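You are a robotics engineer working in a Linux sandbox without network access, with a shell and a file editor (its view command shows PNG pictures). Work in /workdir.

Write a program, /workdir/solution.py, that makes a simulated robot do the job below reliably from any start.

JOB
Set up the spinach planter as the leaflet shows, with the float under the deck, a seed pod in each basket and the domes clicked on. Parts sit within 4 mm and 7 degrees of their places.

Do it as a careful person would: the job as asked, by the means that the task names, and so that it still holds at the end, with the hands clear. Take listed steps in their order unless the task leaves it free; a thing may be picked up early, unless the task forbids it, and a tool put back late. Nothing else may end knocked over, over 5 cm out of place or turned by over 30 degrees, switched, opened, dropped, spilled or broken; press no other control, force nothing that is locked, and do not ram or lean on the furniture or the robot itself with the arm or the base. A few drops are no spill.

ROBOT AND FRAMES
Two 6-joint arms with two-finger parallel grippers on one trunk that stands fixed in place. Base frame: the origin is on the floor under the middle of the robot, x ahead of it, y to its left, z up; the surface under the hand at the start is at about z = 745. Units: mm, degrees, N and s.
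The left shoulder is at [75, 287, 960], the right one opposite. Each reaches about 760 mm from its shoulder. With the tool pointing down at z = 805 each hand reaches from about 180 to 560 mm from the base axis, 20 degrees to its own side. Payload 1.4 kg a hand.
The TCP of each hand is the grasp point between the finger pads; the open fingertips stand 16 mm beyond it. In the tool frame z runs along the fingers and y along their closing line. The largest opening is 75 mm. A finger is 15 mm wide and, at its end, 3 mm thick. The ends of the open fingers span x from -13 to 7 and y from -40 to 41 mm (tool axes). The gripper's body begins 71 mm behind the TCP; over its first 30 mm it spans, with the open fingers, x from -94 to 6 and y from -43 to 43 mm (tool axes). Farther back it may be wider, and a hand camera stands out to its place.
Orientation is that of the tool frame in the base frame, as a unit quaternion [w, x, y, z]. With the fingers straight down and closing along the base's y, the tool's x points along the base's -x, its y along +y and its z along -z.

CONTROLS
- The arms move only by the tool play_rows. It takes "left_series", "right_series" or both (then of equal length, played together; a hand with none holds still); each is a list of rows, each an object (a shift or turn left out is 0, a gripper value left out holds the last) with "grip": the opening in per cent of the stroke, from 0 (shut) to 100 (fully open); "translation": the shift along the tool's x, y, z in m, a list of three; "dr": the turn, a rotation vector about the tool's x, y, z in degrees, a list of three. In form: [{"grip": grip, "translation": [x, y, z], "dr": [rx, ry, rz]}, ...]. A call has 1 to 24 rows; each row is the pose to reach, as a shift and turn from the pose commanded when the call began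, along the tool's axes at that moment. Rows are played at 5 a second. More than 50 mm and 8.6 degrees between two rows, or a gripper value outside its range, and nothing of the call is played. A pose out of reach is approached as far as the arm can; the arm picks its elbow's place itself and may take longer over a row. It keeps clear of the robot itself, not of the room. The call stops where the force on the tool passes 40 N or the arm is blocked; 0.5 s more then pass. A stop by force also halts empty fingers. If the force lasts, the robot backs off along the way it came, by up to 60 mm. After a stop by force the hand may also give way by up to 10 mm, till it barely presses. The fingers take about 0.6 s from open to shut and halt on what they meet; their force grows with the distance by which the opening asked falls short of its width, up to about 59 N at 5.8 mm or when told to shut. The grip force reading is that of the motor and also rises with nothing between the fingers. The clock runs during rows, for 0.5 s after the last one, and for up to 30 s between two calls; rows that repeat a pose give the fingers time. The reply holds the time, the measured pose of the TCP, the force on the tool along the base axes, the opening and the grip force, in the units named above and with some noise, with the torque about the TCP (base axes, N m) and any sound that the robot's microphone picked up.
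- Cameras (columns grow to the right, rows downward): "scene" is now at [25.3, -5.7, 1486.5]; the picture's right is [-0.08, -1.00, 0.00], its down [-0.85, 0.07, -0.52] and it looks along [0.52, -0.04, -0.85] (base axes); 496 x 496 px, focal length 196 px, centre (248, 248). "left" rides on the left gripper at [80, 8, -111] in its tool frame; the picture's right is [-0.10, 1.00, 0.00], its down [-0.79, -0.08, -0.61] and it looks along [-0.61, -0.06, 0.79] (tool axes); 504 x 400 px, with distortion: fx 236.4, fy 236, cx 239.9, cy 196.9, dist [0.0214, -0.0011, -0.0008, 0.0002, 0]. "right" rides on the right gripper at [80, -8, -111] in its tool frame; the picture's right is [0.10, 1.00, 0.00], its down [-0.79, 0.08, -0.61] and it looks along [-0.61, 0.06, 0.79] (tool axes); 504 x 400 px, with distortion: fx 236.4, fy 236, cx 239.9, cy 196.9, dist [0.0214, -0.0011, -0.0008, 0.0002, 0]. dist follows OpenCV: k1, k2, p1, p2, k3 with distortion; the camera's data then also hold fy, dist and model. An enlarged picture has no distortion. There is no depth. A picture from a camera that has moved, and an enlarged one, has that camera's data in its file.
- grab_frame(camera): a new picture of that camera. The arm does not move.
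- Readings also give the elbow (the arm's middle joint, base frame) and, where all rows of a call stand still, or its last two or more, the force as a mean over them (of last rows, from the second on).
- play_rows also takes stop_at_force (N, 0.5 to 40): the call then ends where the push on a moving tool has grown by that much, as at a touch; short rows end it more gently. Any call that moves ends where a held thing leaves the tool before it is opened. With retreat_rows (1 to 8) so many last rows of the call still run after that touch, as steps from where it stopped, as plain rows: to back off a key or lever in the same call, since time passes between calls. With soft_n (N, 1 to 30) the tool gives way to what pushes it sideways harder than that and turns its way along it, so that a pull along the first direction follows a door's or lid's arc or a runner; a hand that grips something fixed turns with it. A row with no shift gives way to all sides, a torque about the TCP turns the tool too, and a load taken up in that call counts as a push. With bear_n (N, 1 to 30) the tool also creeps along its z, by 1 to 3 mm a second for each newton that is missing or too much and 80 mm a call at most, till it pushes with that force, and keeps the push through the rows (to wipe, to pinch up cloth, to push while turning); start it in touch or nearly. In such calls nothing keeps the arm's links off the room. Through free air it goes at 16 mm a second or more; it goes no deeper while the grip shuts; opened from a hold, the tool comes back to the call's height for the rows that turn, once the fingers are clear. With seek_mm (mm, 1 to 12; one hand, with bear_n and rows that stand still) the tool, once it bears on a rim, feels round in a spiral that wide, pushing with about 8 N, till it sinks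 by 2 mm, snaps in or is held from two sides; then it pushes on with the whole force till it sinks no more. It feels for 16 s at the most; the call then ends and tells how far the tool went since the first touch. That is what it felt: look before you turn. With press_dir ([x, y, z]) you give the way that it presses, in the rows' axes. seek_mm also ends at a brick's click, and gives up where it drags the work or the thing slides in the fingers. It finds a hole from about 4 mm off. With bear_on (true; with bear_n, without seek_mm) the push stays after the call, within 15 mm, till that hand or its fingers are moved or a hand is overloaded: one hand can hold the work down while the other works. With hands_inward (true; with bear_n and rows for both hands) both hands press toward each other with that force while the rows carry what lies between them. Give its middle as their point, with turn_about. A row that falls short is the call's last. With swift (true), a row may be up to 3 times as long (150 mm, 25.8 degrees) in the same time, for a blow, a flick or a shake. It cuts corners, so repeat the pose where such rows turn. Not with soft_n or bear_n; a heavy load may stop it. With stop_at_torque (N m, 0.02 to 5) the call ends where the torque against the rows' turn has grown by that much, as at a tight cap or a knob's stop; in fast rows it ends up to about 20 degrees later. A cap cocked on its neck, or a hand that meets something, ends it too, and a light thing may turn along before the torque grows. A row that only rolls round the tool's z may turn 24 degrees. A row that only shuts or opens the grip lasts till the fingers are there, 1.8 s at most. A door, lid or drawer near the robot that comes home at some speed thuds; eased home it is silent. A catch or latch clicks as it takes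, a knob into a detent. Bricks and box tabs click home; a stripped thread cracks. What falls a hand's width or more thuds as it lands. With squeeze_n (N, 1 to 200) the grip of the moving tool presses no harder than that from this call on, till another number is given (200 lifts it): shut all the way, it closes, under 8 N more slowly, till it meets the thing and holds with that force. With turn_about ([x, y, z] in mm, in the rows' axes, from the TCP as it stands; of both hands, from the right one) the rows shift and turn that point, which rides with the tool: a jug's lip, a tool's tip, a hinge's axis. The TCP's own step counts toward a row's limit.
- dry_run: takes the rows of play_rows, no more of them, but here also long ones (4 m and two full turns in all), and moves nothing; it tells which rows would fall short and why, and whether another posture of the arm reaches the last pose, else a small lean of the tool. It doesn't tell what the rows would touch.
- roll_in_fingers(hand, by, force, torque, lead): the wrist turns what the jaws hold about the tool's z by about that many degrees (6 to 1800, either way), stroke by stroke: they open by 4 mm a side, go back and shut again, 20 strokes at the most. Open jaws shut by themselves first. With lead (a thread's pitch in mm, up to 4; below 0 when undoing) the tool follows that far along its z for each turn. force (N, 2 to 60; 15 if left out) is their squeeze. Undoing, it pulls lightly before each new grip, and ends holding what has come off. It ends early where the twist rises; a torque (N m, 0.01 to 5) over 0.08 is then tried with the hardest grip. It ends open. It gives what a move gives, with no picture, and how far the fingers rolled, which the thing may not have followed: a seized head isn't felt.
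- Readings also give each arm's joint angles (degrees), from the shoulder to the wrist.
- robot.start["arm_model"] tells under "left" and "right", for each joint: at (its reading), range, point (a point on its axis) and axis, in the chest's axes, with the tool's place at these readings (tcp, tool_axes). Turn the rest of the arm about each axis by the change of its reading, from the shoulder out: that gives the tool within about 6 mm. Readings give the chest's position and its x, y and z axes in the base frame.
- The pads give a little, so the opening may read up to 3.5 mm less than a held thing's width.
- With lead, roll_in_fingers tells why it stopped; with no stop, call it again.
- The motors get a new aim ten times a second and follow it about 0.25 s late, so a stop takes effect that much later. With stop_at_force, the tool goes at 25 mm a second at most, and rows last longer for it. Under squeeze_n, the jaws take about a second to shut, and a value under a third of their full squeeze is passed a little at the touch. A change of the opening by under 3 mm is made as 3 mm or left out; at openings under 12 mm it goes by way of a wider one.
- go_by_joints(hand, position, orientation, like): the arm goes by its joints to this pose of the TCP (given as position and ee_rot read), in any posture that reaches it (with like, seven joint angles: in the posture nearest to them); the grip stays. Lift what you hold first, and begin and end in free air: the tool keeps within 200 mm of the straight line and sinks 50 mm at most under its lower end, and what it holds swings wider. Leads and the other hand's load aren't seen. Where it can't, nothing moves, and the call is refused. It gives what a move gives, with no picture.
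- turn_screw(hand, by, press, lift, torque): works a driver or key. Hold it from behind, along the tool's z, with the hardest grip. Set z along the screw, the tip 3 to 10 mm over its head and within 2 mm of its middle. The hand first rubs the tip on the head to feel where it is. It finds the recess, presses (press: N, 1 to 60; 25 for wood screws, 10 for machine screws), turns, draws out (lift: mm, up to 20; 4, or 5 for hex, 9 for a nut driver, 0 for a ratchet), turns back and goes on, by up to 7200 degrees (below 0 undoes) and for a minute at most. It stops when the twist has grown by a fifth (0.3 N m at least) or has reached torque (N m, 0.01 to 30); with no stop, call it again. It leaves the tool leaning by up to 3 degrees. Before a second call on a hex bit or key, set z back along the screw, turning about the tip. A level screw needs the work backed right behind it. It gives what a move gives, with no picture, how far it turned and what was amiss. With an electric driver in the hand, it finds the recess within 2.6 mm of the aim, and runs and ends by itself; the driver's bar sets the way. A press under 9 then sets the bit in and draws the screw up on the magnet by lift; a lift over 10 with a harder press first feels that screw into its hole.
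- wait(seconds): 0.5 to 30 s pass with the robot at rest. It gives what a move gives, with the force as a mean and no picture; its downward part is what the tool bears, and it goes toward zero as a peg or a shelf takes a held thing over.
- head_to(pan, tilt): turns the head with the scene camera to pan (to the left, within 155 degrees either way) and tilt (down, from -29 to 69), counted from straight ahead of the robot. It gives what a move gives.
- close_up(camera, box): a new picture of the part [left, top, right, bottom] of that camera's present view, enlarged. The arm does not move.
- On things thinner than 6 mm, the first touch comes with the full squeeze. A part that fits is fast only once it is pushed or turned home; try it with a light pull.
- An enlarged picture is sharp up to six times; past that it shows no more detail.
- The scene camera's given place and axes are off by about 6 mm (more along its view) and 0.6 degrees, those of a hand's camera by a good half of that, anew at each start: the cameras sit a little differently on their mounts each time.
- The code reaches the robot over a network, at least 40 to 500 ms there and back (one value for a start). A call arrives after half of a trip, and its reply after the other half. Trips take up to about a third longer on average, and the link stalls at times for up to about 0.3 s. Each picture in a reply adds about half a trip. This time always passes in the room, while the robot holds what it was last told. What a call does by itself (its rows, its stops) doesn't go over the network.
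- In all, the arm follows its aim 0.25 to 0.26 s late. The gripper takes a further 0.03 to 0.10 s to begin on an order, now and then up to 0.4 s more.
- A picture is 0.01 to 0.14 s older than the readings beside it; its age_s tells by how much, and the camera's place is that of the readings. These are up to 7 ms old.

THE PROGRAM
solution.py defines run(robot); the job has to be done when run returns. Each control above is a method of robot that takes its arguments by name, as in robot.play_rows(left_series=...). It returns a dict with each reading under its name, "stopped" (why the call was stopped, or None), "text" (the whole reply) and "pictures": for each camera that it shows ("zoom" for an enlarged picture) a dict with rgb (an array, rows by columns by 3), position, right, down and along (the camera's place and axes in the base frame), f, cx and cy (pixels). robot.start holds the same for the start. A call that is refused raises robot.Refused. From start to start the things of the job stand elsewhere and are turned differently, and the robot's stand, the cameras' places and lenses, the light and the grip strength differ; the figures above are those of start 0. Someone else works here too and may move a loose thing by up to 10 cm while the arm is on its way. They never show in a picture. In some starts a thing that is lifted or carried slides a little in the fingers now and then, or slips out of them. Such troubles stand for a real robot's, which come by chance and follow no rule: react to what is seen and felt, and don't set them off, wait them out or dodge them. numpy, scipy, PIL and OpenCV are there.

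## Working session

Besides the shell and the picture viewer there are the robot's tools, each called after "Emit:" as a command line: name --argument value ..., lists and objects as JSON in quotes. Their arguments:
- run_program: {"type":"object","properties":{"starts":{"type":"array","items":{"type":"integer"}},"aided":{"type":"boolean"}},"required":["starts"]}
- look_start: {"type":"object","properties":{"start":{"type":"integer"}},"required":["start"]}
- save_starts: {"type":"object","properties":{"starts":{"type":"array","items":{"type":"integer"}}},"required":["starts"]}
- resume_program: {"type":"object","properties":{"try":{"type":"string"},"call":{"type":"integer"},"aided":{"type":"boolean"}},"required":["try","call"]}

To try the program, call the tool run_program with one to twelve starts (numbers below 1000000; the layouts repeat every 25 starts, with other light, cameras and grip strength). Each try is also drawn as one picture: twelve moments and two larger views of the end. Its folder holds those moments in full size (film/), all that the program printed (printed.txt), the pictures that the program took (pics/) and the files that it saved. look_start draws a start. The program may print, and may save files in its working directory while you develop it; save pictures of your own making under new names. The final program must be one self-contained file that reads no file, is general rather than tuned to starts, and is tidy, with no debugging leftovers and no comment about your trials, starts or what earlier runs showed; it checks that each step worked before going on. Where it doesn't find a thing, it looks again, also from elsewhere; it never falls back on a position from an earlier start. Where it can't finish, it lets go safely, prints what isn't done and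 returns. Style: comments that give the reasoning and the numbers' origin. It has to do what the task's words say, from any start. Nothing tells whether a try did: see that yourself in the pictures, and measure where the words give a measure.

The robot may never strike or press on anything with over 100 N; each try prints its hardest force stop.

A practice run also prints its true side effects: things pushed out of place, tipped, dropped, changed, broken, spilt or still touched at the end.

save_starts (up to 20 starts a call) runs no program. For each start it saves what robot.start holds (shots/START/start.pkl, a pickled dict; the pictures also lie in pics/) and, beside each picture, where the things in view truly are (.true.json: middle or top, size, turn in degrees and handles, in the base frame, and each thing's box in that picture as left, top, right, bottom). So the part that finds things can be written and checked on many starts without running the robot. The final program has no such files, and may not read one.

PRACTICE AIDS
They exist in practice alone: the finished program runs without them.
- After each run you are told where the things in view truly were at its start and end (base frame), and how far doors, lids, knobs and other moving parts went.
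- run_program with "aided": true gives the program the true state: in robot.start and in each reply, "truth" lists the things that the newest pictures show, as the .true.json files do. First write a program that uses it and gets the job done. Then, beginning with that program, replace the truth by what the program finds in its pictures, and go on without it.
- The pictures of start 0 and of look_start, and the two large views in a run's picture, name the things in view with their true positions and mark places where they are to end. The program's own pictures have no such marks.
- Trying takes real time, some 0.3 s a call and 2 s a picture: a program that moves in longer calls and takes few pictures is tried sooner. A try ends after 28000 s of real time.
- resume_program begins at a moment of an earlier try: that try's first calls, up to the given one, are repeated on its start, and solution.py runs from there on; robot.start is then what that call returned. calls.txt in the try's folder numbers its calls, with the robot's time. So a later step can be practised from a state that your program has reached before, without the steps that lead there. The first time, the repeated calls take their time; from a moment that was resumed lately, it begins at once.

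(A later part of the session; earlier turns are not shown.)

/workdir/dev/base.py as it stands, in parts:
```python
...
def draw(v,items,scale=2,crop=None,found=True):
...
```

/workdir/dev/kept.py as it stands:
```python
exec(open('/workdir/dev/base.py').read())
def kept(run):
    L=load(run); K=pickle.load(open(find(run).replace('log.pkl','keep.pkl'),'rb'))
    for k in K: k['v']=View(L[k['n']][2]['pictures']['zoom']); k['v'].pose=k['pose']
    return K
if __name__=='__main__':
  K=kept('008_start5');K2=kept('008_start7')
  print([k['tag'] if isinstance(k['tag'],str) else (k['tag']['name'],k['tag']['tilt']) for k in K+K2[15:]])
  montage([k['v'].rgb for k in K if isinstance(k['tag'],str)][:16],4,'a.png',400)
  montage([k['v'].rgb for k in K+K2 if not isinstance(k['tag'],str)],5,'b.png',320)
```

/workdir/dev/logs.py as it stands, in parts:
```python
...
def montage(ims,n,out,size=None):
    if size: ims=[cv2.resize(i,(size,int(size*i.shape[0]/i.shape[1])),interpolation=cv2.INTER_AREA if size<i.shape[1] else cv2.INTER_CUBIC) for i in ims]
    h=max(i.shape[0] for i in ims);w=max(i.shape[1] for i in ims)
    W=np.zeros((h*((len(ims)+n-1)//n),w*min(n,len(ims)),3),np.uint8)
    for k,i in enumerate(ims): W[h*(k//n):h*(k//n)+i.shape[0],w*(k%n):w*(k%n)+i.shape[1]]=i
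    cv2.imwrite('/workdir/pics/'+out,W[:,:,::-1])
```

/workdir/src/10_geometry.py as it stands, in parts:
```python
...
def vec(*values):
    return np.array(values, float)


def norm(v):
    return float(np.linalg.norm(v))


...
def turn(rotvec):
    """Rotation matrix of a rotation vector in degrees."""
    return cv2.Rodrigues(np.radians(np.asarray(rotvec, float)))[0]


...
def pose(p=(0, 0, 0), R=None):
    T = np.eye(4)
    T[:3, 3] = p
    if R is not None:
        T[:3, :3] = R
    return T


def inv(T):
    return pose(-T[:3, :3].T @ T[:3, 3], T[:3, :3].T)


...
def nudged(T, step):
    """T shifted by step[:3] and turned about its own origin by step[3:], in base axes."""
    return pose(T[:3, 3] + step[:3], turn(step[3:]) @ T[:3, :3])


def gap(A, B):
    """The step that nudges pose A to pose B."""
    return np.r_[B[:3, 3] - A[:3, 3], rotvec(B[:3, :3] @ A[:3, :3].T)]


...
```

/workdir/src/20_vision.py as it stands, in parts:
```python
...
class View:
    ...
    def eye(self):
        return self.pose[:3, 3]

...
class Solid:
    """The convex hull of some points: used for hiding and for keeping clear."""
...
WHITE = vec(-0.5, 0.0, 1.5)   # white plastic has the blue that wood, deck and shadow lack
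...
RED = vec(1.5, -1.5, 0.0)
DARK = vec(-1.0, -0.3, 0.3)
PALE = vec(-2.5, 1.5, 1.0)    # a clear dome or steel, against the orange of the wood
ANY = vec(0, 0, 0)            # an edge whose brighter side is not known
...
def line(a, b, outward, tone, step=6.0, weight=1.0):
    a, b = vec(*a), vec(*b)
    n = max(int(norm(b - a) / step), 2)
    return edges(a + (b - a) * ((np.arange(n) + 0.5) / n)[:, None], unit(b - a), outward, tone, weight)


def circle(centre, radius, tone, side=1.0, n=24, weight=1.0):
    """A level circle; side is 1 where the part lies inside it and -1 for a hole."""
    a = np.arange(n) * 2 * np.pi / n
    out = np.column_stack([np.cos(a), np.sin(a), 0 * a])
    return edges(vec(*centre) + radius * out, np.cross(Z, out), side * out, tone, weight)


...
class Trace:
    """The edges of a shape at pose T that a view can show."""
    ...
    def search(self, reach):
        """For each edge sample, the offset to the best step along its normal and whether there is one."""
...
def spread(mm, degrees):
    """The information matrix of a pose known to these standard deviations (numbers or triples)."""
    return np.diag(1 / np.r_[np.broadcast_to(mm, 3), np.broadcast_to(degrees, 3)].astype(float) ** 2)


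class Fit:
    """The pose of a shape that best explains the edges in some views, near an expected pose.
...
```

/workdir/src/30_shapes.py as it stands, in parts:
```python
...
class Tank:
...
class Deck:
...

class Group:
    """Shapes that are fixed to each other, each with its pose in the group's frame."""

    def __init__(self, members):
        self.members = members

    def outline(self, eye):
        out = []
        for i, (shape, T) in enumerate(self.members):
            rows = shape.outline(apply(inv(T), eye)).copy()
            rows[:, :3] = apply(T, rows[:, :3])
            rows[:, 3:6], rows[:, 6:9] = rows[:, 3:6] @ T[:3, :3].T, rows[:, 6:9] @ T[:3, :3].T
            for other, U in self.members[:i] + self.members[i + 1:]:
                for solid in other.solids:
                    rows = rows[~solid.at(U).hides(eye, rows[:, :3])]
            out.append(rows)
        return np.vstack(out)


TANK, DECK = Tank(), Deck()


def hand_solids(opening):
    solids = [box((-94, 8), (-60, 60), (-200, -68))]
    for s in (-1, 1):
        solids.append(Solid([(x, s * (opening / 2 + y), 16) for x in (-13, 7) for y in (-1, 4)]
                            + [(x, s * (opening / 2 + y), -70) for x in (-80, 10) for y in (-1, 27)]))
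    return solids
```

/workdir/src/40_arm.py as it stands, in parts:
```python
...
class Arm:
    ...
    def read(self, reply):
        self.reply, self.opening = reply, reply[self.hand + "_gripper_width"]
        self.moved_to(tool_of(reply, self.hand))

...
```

View /workdir/pics/a.png

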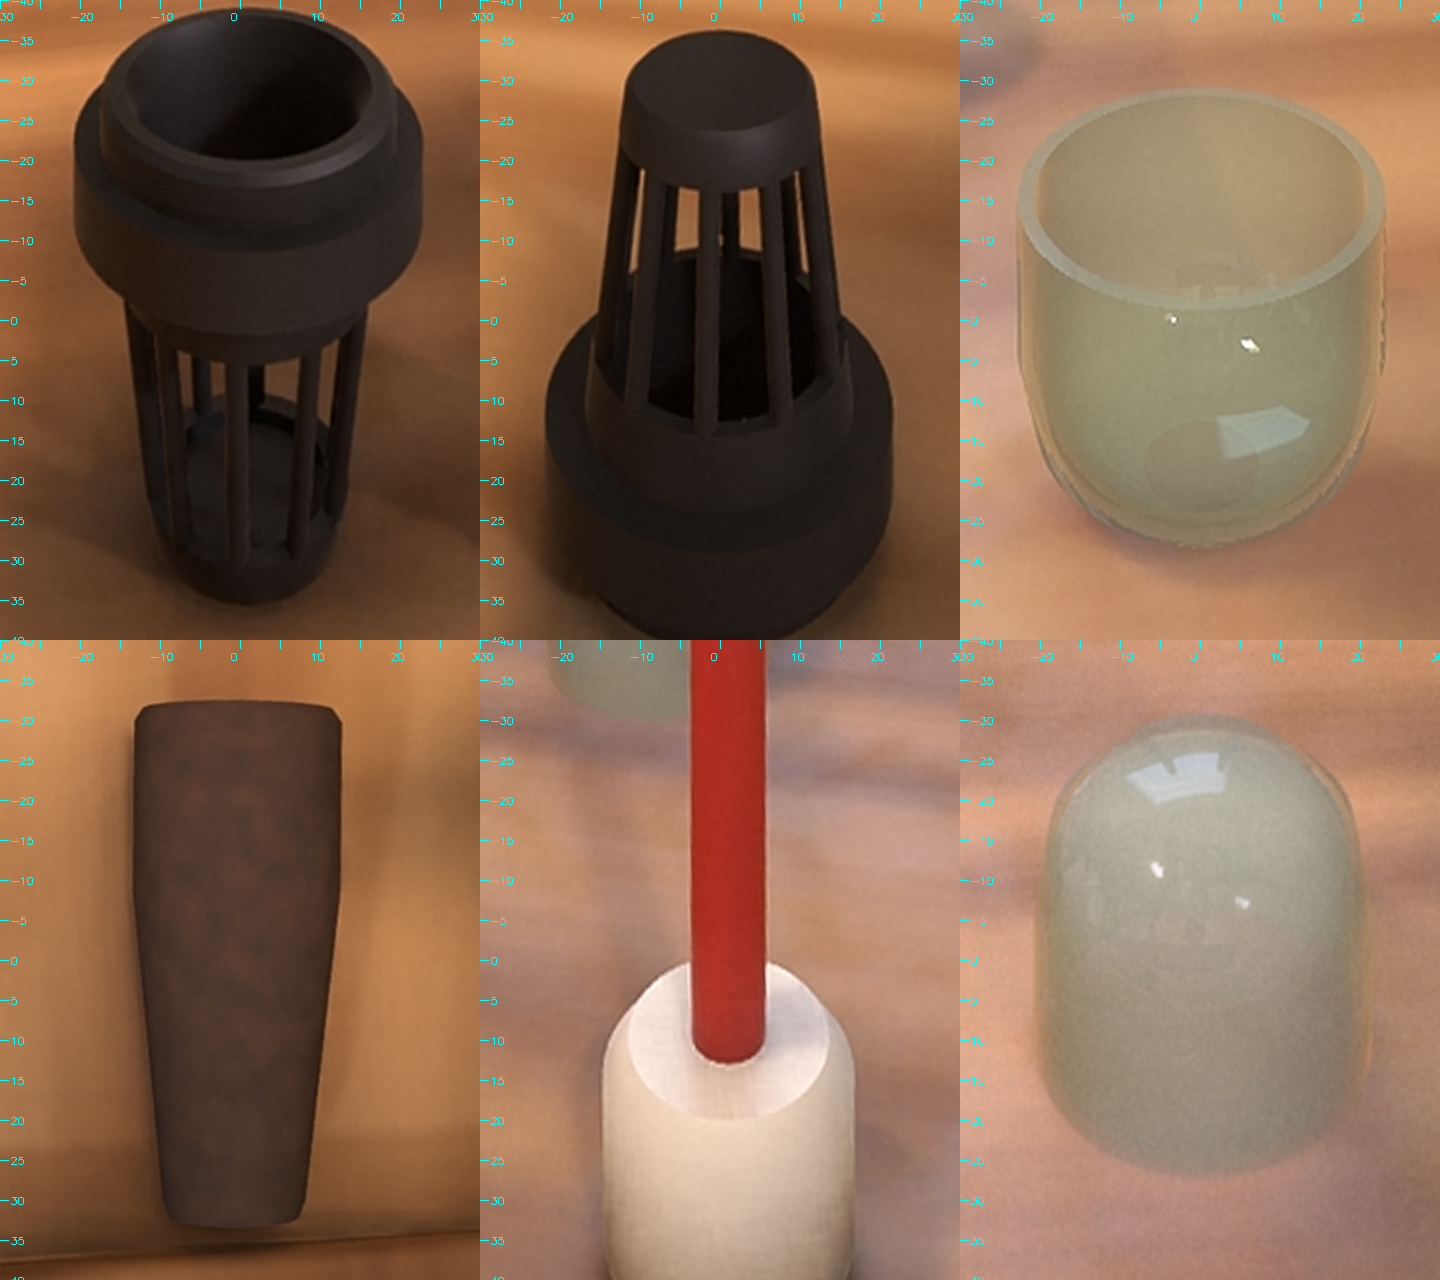

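```bash
cd /workdir; python3 - <<'E'
s=open('src/30_shapes.py').read()
s=s.replace('''class Group:''','''class Lathe:
    """A round part: a profile of (radius, height) from the bottom up, and the tone of each stretch."""

    def __init__(self, name, profile, tones, rings=(), hulls=None):
        self.name, self.rings = name, rings
        self.r, self.z = np.array(profile, float).T
        self.tones = np.broadcast_to(tones, (len(profile) - 1, 3))
        self.height, self.radius = self.z[-1], self.r.max()
        self.solids = [Solid(np.vstack([circle((0, 0, z), r, ANY, n=12)[:, :3] for r, z in part]))
                       for part in hulls or [profile]]

    def outline(self, eye):
        """The silhouette: of the profile's circles and of the lines where the sight grazes its cones."""
        rows, far, towards = [], max(np.hypot(eye[0], eye[1]), 1e-6), np.arctan2(eye[1], eye[0])
        for i, (r, z) in enumerate(zip(self.r, self.z)):
            rows.append(circle((0, 0, z), r, self.tones[min(i, len(self.tones) - 1)], n=max(12, int(2.4 * r))))
        for r0, z0, r1, z1, tone in zip(self.r, self.z, self.r[1:], self.z[1:], self.tones):
            slope = (r1 - r0) / max(z1 - z0, 1e-6)
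            c = (r0 + slope * (eye[2] - z0)) / far
            if z1 - z0 > 3 and abs(c) < 1:
                for a in (towards - np.arccos(c), towards + np.arccos(c)):
                    out = vec(np.cos(a), np.sin(a), 0)
                    rows.append(line(r0 * out + z0 * Z, r1 * out + z1 * Z, out, tone, max(2.5, (z1 - z0) / 24)))
        rows = np.vstack(rows)
        sight = rows[:, :3] - eye
        across = np.cross(sight, rows[:, 3:6])
        across *= 0.25 / np.maximum(np.linalg.norm(across, axis=1, keepdims=True), 1e-9)
        ahead, behind = self.covers(eye, rows[:, :3] + across), self.covers(eye, rows[:, :3] - across)
        rows[:, 6:9] = np.where(ahead[:, None], -across, across) * 4
        rows = [rows[ahead != behind]]
        for z, radius, tone, side, up in self.rings:  # circles on an end face, seen from that end only
            if (eye[2] - z) * up > 0.3 * far:
                rows.append(circle((0, 0, z), radius, tone, side, n=max(8, int(1.6 * radius)), weight=0.7))
        return np.vstack(rows)

    def covers(self, eye, points):
        """Which of the sight lines through these points pass through the part."""
        d = points - eye
        d[:, 2] = np.where(abs(d[:, 2]) < 1e-3, 1e-3, d[:, 2])
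        rate = d[:, :2] / d[:, 2:]
        foot = eye[:2] - rate * eye[2]
        slope = np.diff(self.r) / np.maximum(np.diff(self.z), 1e-6)
        r0 = self.r[:-1] - slope * self.z[:-1]
        # Along a sight line, (distance from the axis)^2 - radius^2 is a parabola in the height.
        a = (rate ** 2).sum(1, keepdims=True) - slope ** 2
        b = (rate * foot).sum(1, keepdims=True) - slope * r0
        c = (foot ** 2).sum(1, keepdims=True) - r0 ** 2
        lowest = np.clip(-b / np.where(abs(a) < 1e-12, 1e-12, a), self.z[:-1], self.z[1:])
        return np.any([(a * z + 2 * b) * z + c < 0 for z in (lowest, self.z[:-1], self.z[1:])], axis=(0, 2))


class Group:''')
s=s.replace('''TANK, DECK = Tank(), Deck()
''','''TANK, DECK = Tank(), Deck()
BASKET = Lathe("basket", [(11.5, 0), (16.5, 34.9), (22, 35), (22, 46), (18.5, 46.1), (18.5, 53.5), (17, 55)], DARK)
POD = Lathe("pod", [(8, 0), (9, 3), (13, 39), (13, 60), (12, 62)], DARK)
DOME = Lathe("dome", [(21, 0), (21, 17), (19.5, 23), (15.5, 29), (7, 33)], PALE)
FLOAT = Lathe("float", [(12, 0), (15, 3), (15, 22), (12, 25), (4.5, 25.1), (4.5, 88), (2.5, 94)],
              [WHITE] * 4 + [RED] * 2, hulls=[[(15, 0), (15, 25)], [(4.5, 25), (4.5, 94)]])
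POST = Lathe("post", [(7, 0), (7, 200)], PALE)
''')
open('src/30_shapes.py','w').write(s)
E
cat > dev/t.py <<'E'
__name__='x';exec(open('/workdir/dev/kept.py').read())
SH={'net basket':BASKET,'spinach seed pod':POD,'grow dome':DOME,'water float':FLOAT}
ims=[];acc={}
for run,tt,te in (('008_start5',(416,-80,757),nudged(pose((418.27,-66.4,757)),vec(0,0,0,0,0,-.371))),('008_start7',(416,70,757),nudged(pose((415.17,80.55,757)),vec(0,0,0,0,0,1.4425)))):
    W=te@inv(pose(tt)); P=[k for k in kept(run) if not isinstance(k['tag'],str)]
    groups={}
    for k in P: groups.setdefault(str(k['tag']['centre']),[]).append(k)
    for g in groups.values():
        t=g[0]['tag'];sh=SH[t['name']]; best=None
        for yaw in (range(0,360,15) if t['tilt'] not in(0,180) else [0]):
            R=turn(Z*yaw)@turn(Y*t['tilt']); T=W@pose(t['centre'],R)@pose((0,0,-t['size'][2]/2))
            f=Fit([g[0]['v']],sh,T,spread(3,2),reaches=(20,12,8,4,3))
            if best is None or f.count>best[0].count: best=f,T
        T=best[1]
        for k in g:
            v=k['v'];f=Fit([v],sh,T,spread((2,2,.5),.3 if t['tilt'] in (0,180) else 5),reaches=(20,12,8,6,4,3))
            tr=Trace(v,sh,f.pose);o,ok=tr.search(8); mm=norm(v.eye-T[:3,3])/v.f[0]
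            print(sh.name,t['tilt'],round(f.support,2),gap(T,f.pose)[:3],round(mm,2))
            acc.setdefault(sh.name,[]).append(np.c_[tr.points[ok,2],o[ok]*mm])
            ims.append(draw(v,[(sh,f.pose)],1,320))
for n,a in acc.items():
    a=np.vstack(a); print(n,[(z,float(np.median(a[abs(a[:,0]-z)<=2,1]).round(1))) for z in range(0,96,4) if (abs(a[:,0]-z)<=2).sum()>3])
montage(ims[:20],5,'a.png')
E
python3 dev/t.py
```

```text
basket 0 0.69 [1.65 0.77 1.66] 0.31
basket 0 0.63 [-0.54  0.65  1.96] 0.34
pod 84 0.83 [-0.4   1.27  0.34] 0.26
pod 84 0.76 [0.23 0.81 0.61] 0.31
pod 0 0.96 [-0.44 -0.09  0.27] 0.33
pod 0 0.88 [0.72 0.23 0.54] 0.35
basket 180 0.56 [-1.97  1.01  0.94] 0.29
dome 0 0.47 [ 2.65 -1.66  1.57] 0.28
dome 0 0.51 [ 1.41 -1.47  0.8 ] 0.3
pod 0 0.78 [3.26 0.1  0.72] 0.33
basket 0 0.83 [2.61 0.04 2.23] 0.3
basket 0 0.52 [1.08 0.53 2.25] 0.32
dome 0 0.47 [4.07 0.1  1.18] 0.3
dome 0 0.46 [ 1.66 -1.13  1.75] 0.34
dome 180 0.33 [-0.55 -1.86  0.21] 0.25
dome 180 0.35 [ 0.82 -3.96  0.17] 0.29
float 0 0.91 [ 0.6  -1.04  0.61] 0.33
float 0 0.75 [ 0.5  -0.9   0.63] 0.36
basket [(0, 0.2), (4, 0.4), (8, 0.3), (12, 0.1), (16, 0.0), (20, -0.1), (24, -0.2), (36, -0.0), (40, -0.1), (44, 0.1), (48, 0.1), (52, 0.0), (56, 0.1)]
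pod [(0, 1.1), (4, 0.2), (8, 0.1), (12, 0.1), (16, 0.1), (20, 0.0), (24, 0.0), (28, -0.0), (32, -0.0), (36, -0.1), (40, -0.1), (44, -0.0), (48, -0.0), (52, -0.0), (56, 0.0), (60, 0.0), (64, 0.0)]
dome [(0, 0.7), (4, 0.2), (8, 0.1), (12, 0.1), (16, 0.2), (20, 0.5), (24, 0.2), (28, 1.0)]
float [(0, 0.4), (4, 0.0), (8, -0.1), (12, -0.0), (16, 0.0), (20, 0.1), (24, 0.1), (36, -0.1), (44, -0.0), (48, -0.0), (52, -0.1), (56, -0.1), (60, -0.0), (64, -0.0), (68, -0.0), (72, -0.0), (76, -0.0), (80, -0.0), (84, 0.0), (88, 0.2), (92, 0.5)]
```

View /workdir/pics/a.png

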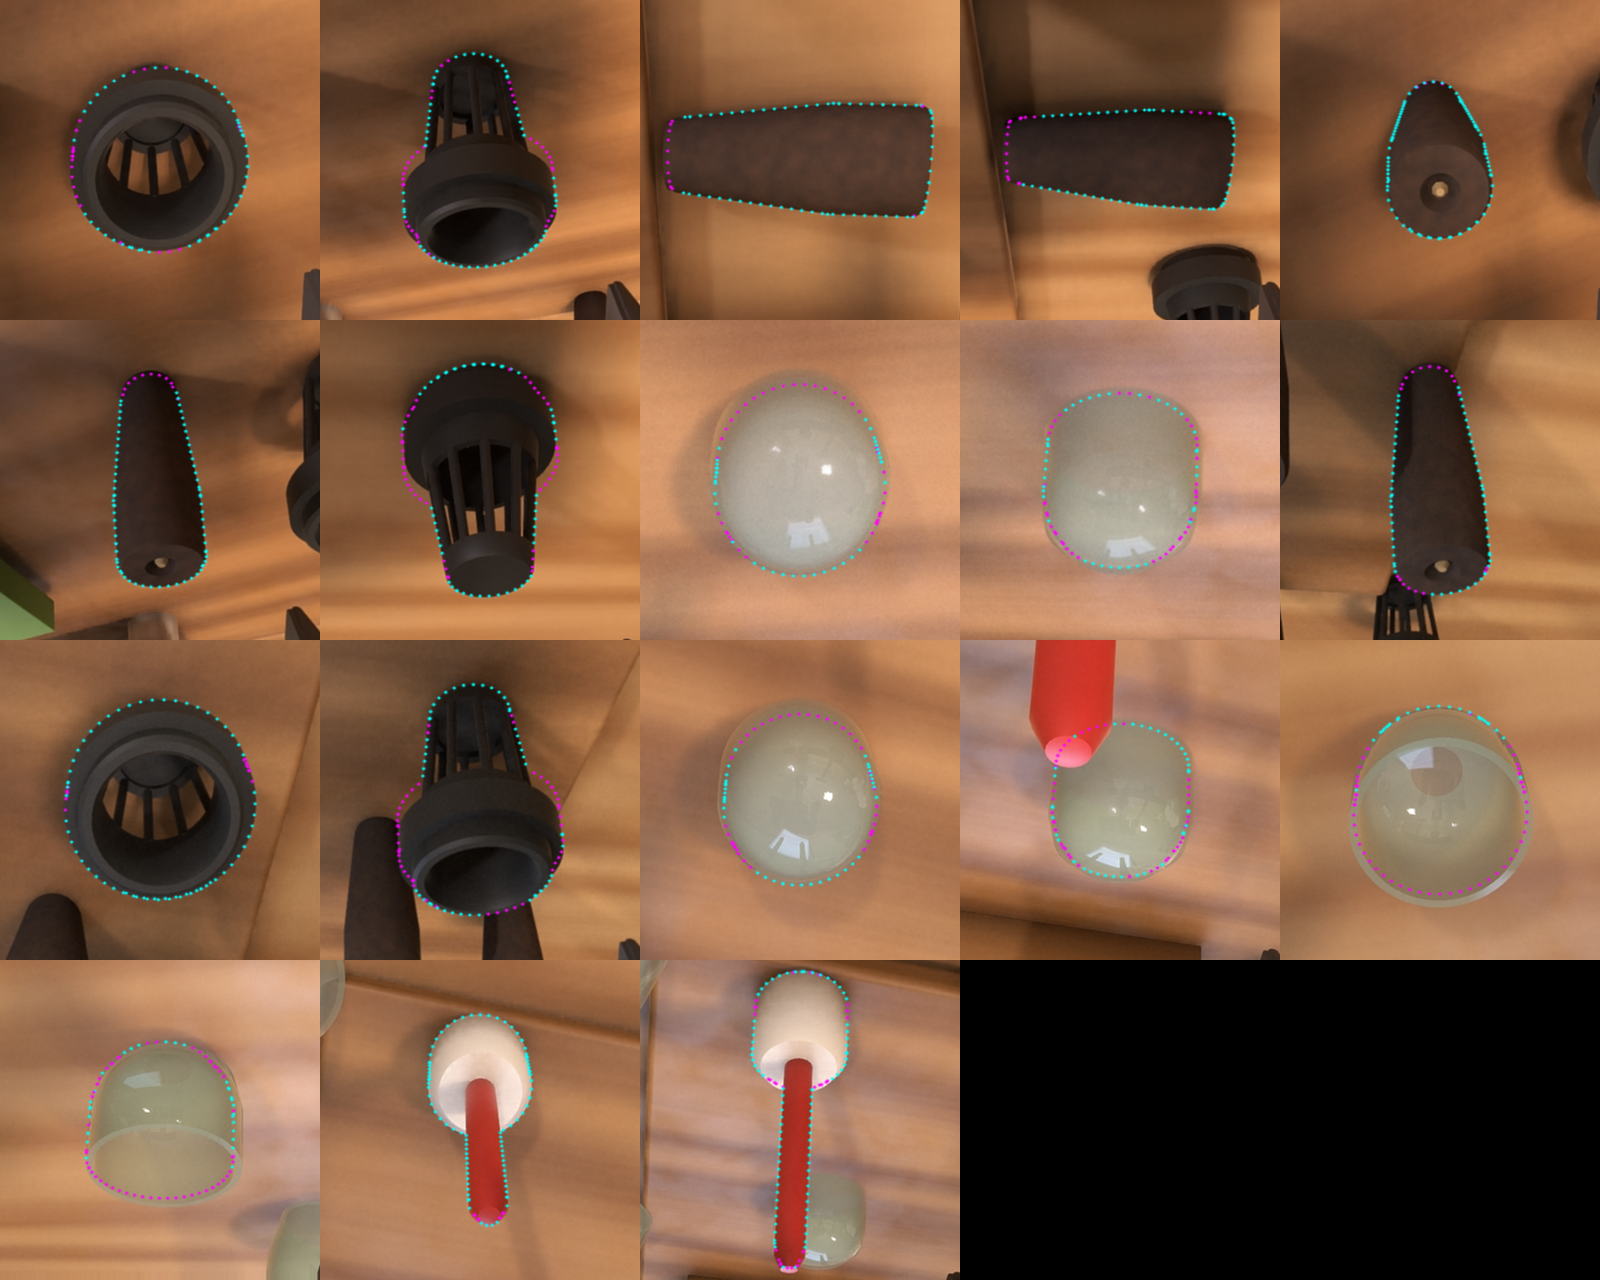

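```bash
cd /workdir && cat build.sh && wc -l src/*.py dev/*.py && cat src/10_geometry.py
```

```text
#!/bin/bash
# build.sh exp.py  -> dev build with an experiment's run(); build.sh dev -> full program with log; build.sh final
cd /workdir
case $1 in
 final) cat src/*.py > solution.py;;
 dev) cat src/*.py dev/harness.py > solution.py;;
 *) cat src/*.py "$@" dev/harness.py > solution.py;;
esac
python3 -m py_compile solution.py && wc -l solution.py; date
  148 src/10_geometry.py
  238 src/20_vision.py
  133 src/30_shapes.py
  174 src/40_arm.py
   60 src/50_scene.py
   31 dev/base.py
   52 dev/calib0.py
   40 dev/calib1.py
   43 dev/calib2.py
   44 dev/common.py
   55 dev/exp_collect.py
   25 dev/exp_fine.py
   32 dev/exp_shapes.py
   33 dev/harness.py
   10 dev/kept.py
   15 dev/kin0.py
   19 dev/logs.py
   23 dev/t.py
 1175 total
import time

import cv2
import numpy as np
from scipy.spatial import ConvexHull
from scipy.spatial.transform import Rotation

# ---------------------------------------------------------------------------
# Rigid geometry. A pose is a 4 x 4 matrix; lengths are mm, angles degrees.
# ---------------------------------------------------------------------------
X, Y, Z = np.eye(3)
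HANDS = ("left", "right")
OTHER = {"left": "right", "right": "left"}
SIDE = {"left": 1.0, "right": -1.0}


def vec(*values):
    return np.array(values, float)


def norm(v):
    return float(np.linalg.norm(v))


def unit(v):
    return np.asarray(v, float) / max(norm(v), 1e-12)


def turn(rotvec):
    """Rotation matrix of a rotation vector in degrees."""
    return cv2.Rodrigues(np.radians(np.asarray(rotvec, float)))[0]


def rotvec(R):
    return Rotation.from_matrix(R[:3, :3]).as_rotvec(degrees=True)


def angle(a, b):
    return float(np.degrees(np.arctan2(norm(np.cross(a, b)), np.dot(a, b))))


def swing(a, b):
    """The least rotation that takes direction a to direction b."""
    axis = np.cross(a, b)
    if norm(axis) < 1e-9:
        axis = np.cross(a, X if abs(a[0]) < 0.9 else Y)
    return turn(unit(axis) * angle(a, b))


def pose(p=(0, 0, 0), R=None):
    T = np.eye(4)
    T[:3, 3] = p
    if R is not None:
        T[:3, :3] = R
    return T


def inv(T):
    return pose(-T[:3, :3].T @ T[:3, 3], T[:3, :3].T)


def apply(T, points):
    return np.asarray(points, float) @ T[:3, :3].T + T[:3, 3]


def shifted(T, d):
    return pose(T[:3, 3] + d, T[:3, :3])


def nudged(T, step):
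    """T shifted by step[:3] and turned about its own origin by step[3:], in base axes."""
    return pose(T[:3, 3] + step[:3], turn(step[3:]) @ T[:3, :3])


def gap(A, B):
    """The step that nudges pose A to pose B."""
    return np.r_[B[:3, 3] - A[:3, 3], rotvec(B[:3, :3] @ A[:3, :3].T)]


def heading(v):
    return float(np.degrees(np.arctan2(v[1], v[0])))


def tool_axes(yaw, lean=0.0):
    """Fingers down, then leant about their closing line so that they point towards `yaw`."""
    return turn(Z * yaw) @ turn(Y * -lean) @ np.diag([-1.0, 1.0, -1.0])


# ---------------------------------------------------------------------------
# Arm kinematics, read off robot.start["arm_model"]. Both arms are described
# alike by six angles: base yaw, shoulder, elbow, wrist pitch, wrist yaw, roll.
# ---------------------------------------------------------------------------
BASE = {hand: vec(60, 300 * SIDE[hand], 960) for hand in HANDS}
SHOULDER_OUT, UPPER_ARM = 20.0, 264.0
FOREARM, FOREARM_BEND = float(np.hypot(245, 60)), float(np.degrees(np.arctan2(60, 245)))
WRIST, HAND_LENGTH, TCP_OFFSET = 74.0, 166.3, 44.0
LOWEST = vec(-140, -80, 16, -88, -88, -118)
HIGHEST = vec(140, 118, 175, 88, 88, 118)


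def links(hand, q):
    """The frames after each of the six joints, and last the tool's pose."""
    frames = [pose(BASE[hand], turn(Z * q[0]))]
    for offset, spin in (((SHOULDER_OUT, 0, 0), Y * q[1]), ((0, 0, UPPER_ARM), Y * q[2]),
                         ((-60, 0, 245), Y * q[3]), ((0, 0, WRIST), X * q[4]),
                         ((0, 0, 0), Z * q[5]), ((TCP_OFFSET, 0, HAND_LENGTH), Z * 0)):
        frames.append(frames[-1] @ pose(offset, turn(spin)))
    return frames


def forward(hand, q):
    return links(hand, q)[-1]


def inverse(hand, T):
    """The joint angles (elbow up) for a tool pose, or None where the arm is too short."""
    R = T[:3, :3]
    wrist = T[:3, 3] - TCP_OFFSET * R[:, 0] - HAND_LENGTH * R[:, 2] - BASE[hand]
    yaw = heading(wrist)
    R = turn(Z * -yaw) @ R
    side = -np.degrees(np.arcsin(np.clip(R[1, 2], -1, 1)))
    pitch = np.degrees(np.arctan2(R[0, 2], R[2, 2])) % 360
    roll = heading(((turn(Y * pitch) @ turn(X * side)).T @ R)[:, 0])
    out = np.hypot(wrist[0], wrist[1]) - SHOULDER_OUT - WRIST * np.sin(np.radians(pitch))
    up = wrist[2] - WRIST * np.cos(np.radians(pitch))
    c = (out ** 2 + up ** 2 - UPPER_ARM ** 2 - FOREARM ** 2) / (2 * UPPER_ARM * FOREARM)
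    if abs(c) > 1:
        return None
    bend = np.arccos(c)
    shoulder = np.degrees(np.arctan2(out, up) - np.arctan2(FOREARM * np.sin(bend), UPPER_ARM + FOREARM * c))
    elbow = np.degrees(bend) + FOREARM_BEND
    return vec(yaw, shoulder, elbow, pitch - shoulder - elbow, side, roll)


def slack(q):
    """How many degrees the nearest joint is from the end of its range."""
    return -99.0 if q is None else float(min((q - LOWEST).min(), (HIGHEST - q).min()))


def joints_of(reply, hand):
    a = reply[hand + "_joint angles"]
    s = -SIDE[hand]
    return vec(s * a[0], a[1], a[3], a[4], s * (a[5] - 90), s * a[6])


def tool_of(reply, hand):
    w, x, y, z = reply[hand + "_ee_rot"]
    return pose(reply[hand + "_position"], Rotation.from_quat([x, y, z, w]).as_matrix())
```

```bash
cd /workdir && cat src/20_vision.py
```

```text
# ---------------------------------------------------------------------------
# Pictures, and the fitting of a known shape to the edges in them
# ---------------------------------------------------------------------------
class View:
    """One picture with its lens and the pose of its camera."""

    def __init__(self, picture):
        self.rgb = picture["rgb"]
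        self.smooth = cv2.GaussianBlur(self.rgb.astype(np.float32), (0, 0), 0.6)
        self.size = vec(self.rgb.shape[1], self.rgb.shape[0])
        self.f = vec(picture["f"], picture.get("fy", picture["f"]))
        self.centre = vec(picture["cx"], picture["cy"]) - 0.5  # to OpenCV's pixel centres
        self.dist = np.asarray(picture.get("dist", np.zeros(5)), float)
        u, _, vt = np.linalg.svd(np.column_stack([picture["right"], picture["down"], picture["along"]]))
        self.given = pose(picture["position"], u @ vt)
        self.pose = self.given.copy()
        self.blockers = []  # solids that hide what lies behind them

    @property
    def eye(self):
        return self.pose[:3, 3]

    def lens(self, points):
        """Pixels of points given in the camera's own frame."""
        p = points[..., :2] / np.maximum(points[..., 2:], 1.0)
        if self.dist.any():
            k1, k2, p1, p2, _ = self.dist
            x, y = np.clip(p[..., 0], -2, 2), np.clip(p[..., 1], -2, 2)
            r2 = x * x + y * y
            s = 1 + k1 * r2 + k2 * r2 * r2
            p = np.stack([x * s + 2 * p1 * x * y + p2 * (r2 + 2 * x * x),
                          y * s + p1 * (r2 + 2 * y * y) + 2 * p2 * x * y], -1)
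        return p * self.f + self.centre

    def project(self, points):
        return self.lens(apply(inv(self.pose), points))

    def ray(self, pixel):
        p = (np.asarray(pixel, float) - self.centre) / self.f
        p = p / (1 + self.dist[0] * (p * p).sum(-1, keepdims=True))
        d = np.concatenate([p, np.ones_like(p[..., :1])], -1) @ self.pose[:3, :3].T
        return d / np.linalg.norm(d, axis=-1, keepdims=True)

    def on_plane(self, pixel, z):
        d = self.ray(pixel)
        return self.eye + d * ((z - self.eye[2]) / d[..., 2:])

    def within(self, pixels, margin=3):
        return ((pixels > margin) & (pixels < self.size - 1 - margin)).all(-1)

    def colours(self, pixels):
        flat = pixels.reshape(len(pixels), -1, 2).astype(np.float32)
        out = cv2.remap(self.smooth, flat, None, cv2.INTER_LINEAR, borderMode=cv2.BORDER_REPLICATE)
        return out.reshape(pixels.shape[:-1] + (3,))


class Solid:
    """The convex hull of some points: used for hiding and for keeping clear."""

    def __init__(self, points, planes=None):
        self.points = np.asarray(points, float)
        self.planes = np.unique(ConvexHull(self.points).equations.round(4), axis=0) if planes is None else planes

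    def at(self, T):
        normals = self.planes[:, :3] @ T[:3, :3].T
        return Solid(apply(T, self.points), np.column_stack([normals, self.planes[:, 3] - normals @ T[:3, 3]]))

    def distance(self, points):
        """Below zero inside; outside it never overstates the distance."""
        return (points @ self.planes[:, :3].T + self.planes[:, 3]).max(-1)

    def hides(self, eye, points):
        start = self.planes[:, :3] @ eye + self.planes[:, 3]
        rate = (points - eye) @ self.planes[:, :3].T
        t = -start / np.where(abs(rate) < 1e-9, 1e-9, rate)
        enters = np.where(rate < 0, t, 0.0).max(-1)
        leaves = np.where(rate >= 0, t, 1.0).min(-1)
        return (enters < leaves) & (enters < 1 - 1.5 / np.linalg.norm(points - eye, axis=-1))


def box(xs, ys, zs):
    return Solid([(x, y, z) for x in xs for y in ys for z in zs])


# A tone is a mix of log colours, so that the strength of the light drops out of a step in it.
# It is higher on the part's side of an edge than on the other side.
WHITE = vec(-0.5, 0.0, 1.5)   # white plastic has the blue that wood, deck and shadow lack
GREEN = vec(-2.0, 3.0, -1.0)
RED = vec(1.5, -1.5, 0.0)
DARK = vec(-1.0, -0.3, 0.3)
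PALE = vec(-2.5, 1.5, 1.0)    # a clear dome or steel, against the orange of the wood
ANY = vec(0, 0, 0)            # an edge whose brighter side is not known


def logs(rgb):
    return np.log(rgb + 12.0)


def edges(points, tangents, outward, tone, weight=1.0):
    """Edge samples as rows of: point, tangent, direction away from the part, tone, weight."""
    columns = [np.broadcast_to(c, (len(points), 3)) for c in (points, tangents, outward, tone)]
    return np.column_stack(columns + [np.full(len(points), weight)])


def line(a, b, outward, tone, step=6.0, weight=1.0):
    a, b = vec(*a), vec(*b)
    n = max(int(norm(b - a) / step), 2)
    return edges(a + (b - a) * ((np.arange(n) + 0.5) / n)[:, None], unit(b - a), outward, tone, weight)


def circle(centre, radius, tone, side=1.0, n=24, weight=1.0):
    """A level circle; side is 1 where the part lies inside it and -1 for a hole."""
    a = np.arange(n) * 2 * np.pi / n
    out = np.column_stack([np.cos(a), np.sin(a), 0 * a])
    return edges(vec(*centre) + radius * out, np.cross(Z, out), side * out, tone, weight)


def rectangle(half_x, half_y, z, tone, side=1.0, trim=2.0):
    """Four level lines; the short ones are sampled more densely so that they count enough."""
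    rows = []
    for s in (-1, 1):
        rows.append(line((s * half_x, trim - half_y, z), (s * half_x, half_y - trim, z), s * side * X, tone, 8))
        rows.append(line((trim - half_x, s * half_y, z), (half_x - trim, s * half_y, z), s * side * Y, tone, 4))
    return np.vstack(rows)


class Trace:
    """The edges of a shape at pose T that a view can show."""

    def __init__(self, view, shape, T):
        rows = shape.outline(apply(inv(T), view.eye))
        world = apply(T, rows[:, :3])
        local = apply(inv(view.pose), world)
        keep = view.within(view.lens(local)) & (local[:, 2] > 20)
        for solid in view.blockers:
            keep &= ~solid.hides(view.eye, world)
        rows, local = rows[keep], local[keep]
        R = view.pose[:3, :3].T @ T[:3, :3]
        self.view, self.points, self.tones, self.weights = view, rows[:, :3], rows[:, 9:12], rows[:, 12]
        self.pixels = view.lens(local)
        along = view.lens(local + 0.5 * rows[:, 3:6] @ R.T) - self.pixels
        along /= np.maximum(np.linalg.norm(along, axis=1, keepdims=True), 1e-9)
        across = np.column_stack([-along[:, 1], along[:, 0]])
        out = view.lens(local + 0.5 * rows[:, 6:9] @ R.T) - self.pixels
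        self.along, self.normals = along, across * np.sign((across * out).sum(1, keepdims=True) + 1e-12)

    def strength(self, inner, outer):
        """How well a step from one colour to another suits each edge's tone."""
        step = logs(inner) - logs(outer)
        tones = self.tones.reshape((-1,) + (1,) * (step.ndim - 2) + (3,))
        return np.where(tones.any(-1), (step * tones).sum(-1), np.abs(step).mean(-1))

    def score(self, shifts, width=1.5):
        """The edges' mean contrast (-1 to 1) when the trace is moved by each of these pixel shifts."""
        at = self.pixels[:, None] + shifts
        off = width * self.normals[:, None]
        s = np.tanh(self.strength(self.view.colours(at - off), self.view.colours(at + off)) / 0.4)
        return (self.weights @ (s * self.view.within(at, 1))) / max(self.weights.sum(), 1e-9)

    def search(self, reach):
        """For each edge sample, the offset to the best step along its normal and whether there is one."""
        s = np.arange(-reach - 2.5, reach + 2.6, 0.5)
        at = self.pixels[:, None] + s[:, None] * self.normals[:, None]
        rgb = sum(self.view.colours(at + k * self.along[:, None]) for k in (-1.0, 0.0, 1.0)) / 3
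        inner, outer, s = rgb[:, :-5], rgb[:, 5:], (s[:-5] + s[5:]) / 2
        strength = self.strength(inner, outer)
        peak = np.zeros_like(strength, bool)
        peak[:, 2:-2] = (strength[:, 2:-2] >= strength[:, 1:-3]) & (strength[:, 2:-2] > strength[:, 3:-1])
        merit = peak * np.sqrt(np.maximum(strength, 0)) * np.exp(-0.5 * (s / (reach + 1)) ** 2)
        best = np.clip(merit.argmax(1), 2, len(s) - 3)
        i = np.arange(len(best))
        # The log tone picks the step; the plain colours place it, as blur mixes them evenly.
        change = ((inner - outer) * (inner - outer)[i, best][:, None]).sum(-1)
        near = best[:, None] + np.arange(-1, 2)
        top = near[i, change[i[:, None], near].argmax(1)]
        a, b, c = change[i, top - 1], change[i, top], change[i, top + 1]
        offset = s[top] + 0.5 * np.clip(0.5 * (c - a) / np.maximum(2 * b - a - c, 1e-6), -1, 1)
        return offset, (merit[i, best] > 0) & (strength[i, best] > 0.07)


def spread(mm, degrees):
    """The information matrix of a pose known to these standard deviations (numbers or triples)."""
    return np.diag(1 / np.r_[np.broadcast_to(mm, 3), np.broadcast_to(degrees, 3)].astype(float) ** 2)


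class Fit:
    """The pose of a shape that best explains the edges in some views, near an expected pose.

    prior is the information matrix of `expected`. After the fit, `seen` is the information that
    the pictures alone gave, and `support` the share of the edges in view that were found.
    """

    def __init__(self, views, shape, expected, prior, start=None, reaches=(6, 4, 2.5, 2)):
        T = expected if start is None else start
        self.seen, self.support, self.count, self.pose = np.zeros((6, 6)), 0.0, 0, T
        for reach in reaches:
            traces = [t for t in (Trace(v, shape, T) for v in views) if len(t.points) >= 6]
            if not traces:
                return
            rows = [self.linearise(t, T, reach) for t in traces]
            J, offset, found, weight, share = (np.concatenate(c) for c in zip(*rows))
            step, pull = np.zeros(6), gap(T, expected)
            for width in (reach, reach / 2, reach / 3, reach / 3):
                miss = offset - J @ step
                w = found * weight * share / (1 + (miss / width) ** 2) ** 2 / (0.3 + 0.1 * reach) ** 2
                self.seen = J.T @ (J * w[:, None])
                step = np.linalg.solve(self.seen + prior, J.T @ (w * offset) + prior @ pull)
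            T = nudged(T, step)
        good = found & (abs(offset - J @ step) < 1.0)
        self.pose, self.count = T, int(good.sum())
        self.support = float(weight @ good / weight.sum())
        self.covariance = np.linalg.inv(self.seen + prior)

    @staticmethod
    def linearise(trace, T, reach):
        view = trace.view
        offset, found = trace.search(reach)
        J = np.column_stack([((view.project(apply(nudged(T, 0.05 * e), trace.points)) - trace.pixels)
                              * trace.normals).sum(1) / 0.05 for e in np.eye(6)])
        # Neighbouring samples err alike, so one view counts as 40 independent ones at most.
        share = np.full(len(offset), min(1.0, 40 / max(found @ trace.weights, 1)))
        return J, offset, found, trace.weights, share


def slide(view, shape, T, radius, step=1.5):
    """T moved across the view to where its outline has the most contrast, and that contrast."""
    trace = Trace(view, shape, T)
    if len(trace.points) < 6:
        return T, 0.0
    k = np.arange(-int(radius / step), int(radius / step) + 1) * step
    shifts = np.array([(u, v) for u in k for v in k if np.hypot(u, v) <= radius])
    score = trace.score(shifts, max(1.5, step))
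    best = (score - 0.05 * ((shifts / radius) ** 2).sum(1)).argmax()
    middle = trace.pixels.mean(0)
    R = swing(view.ray(middle), view.ray(middle + shifts[best]))
    return pose(view.eye + R @ (T[:3, 3] - view.eye), R @ T[:3, :3]), float(score[best])
```

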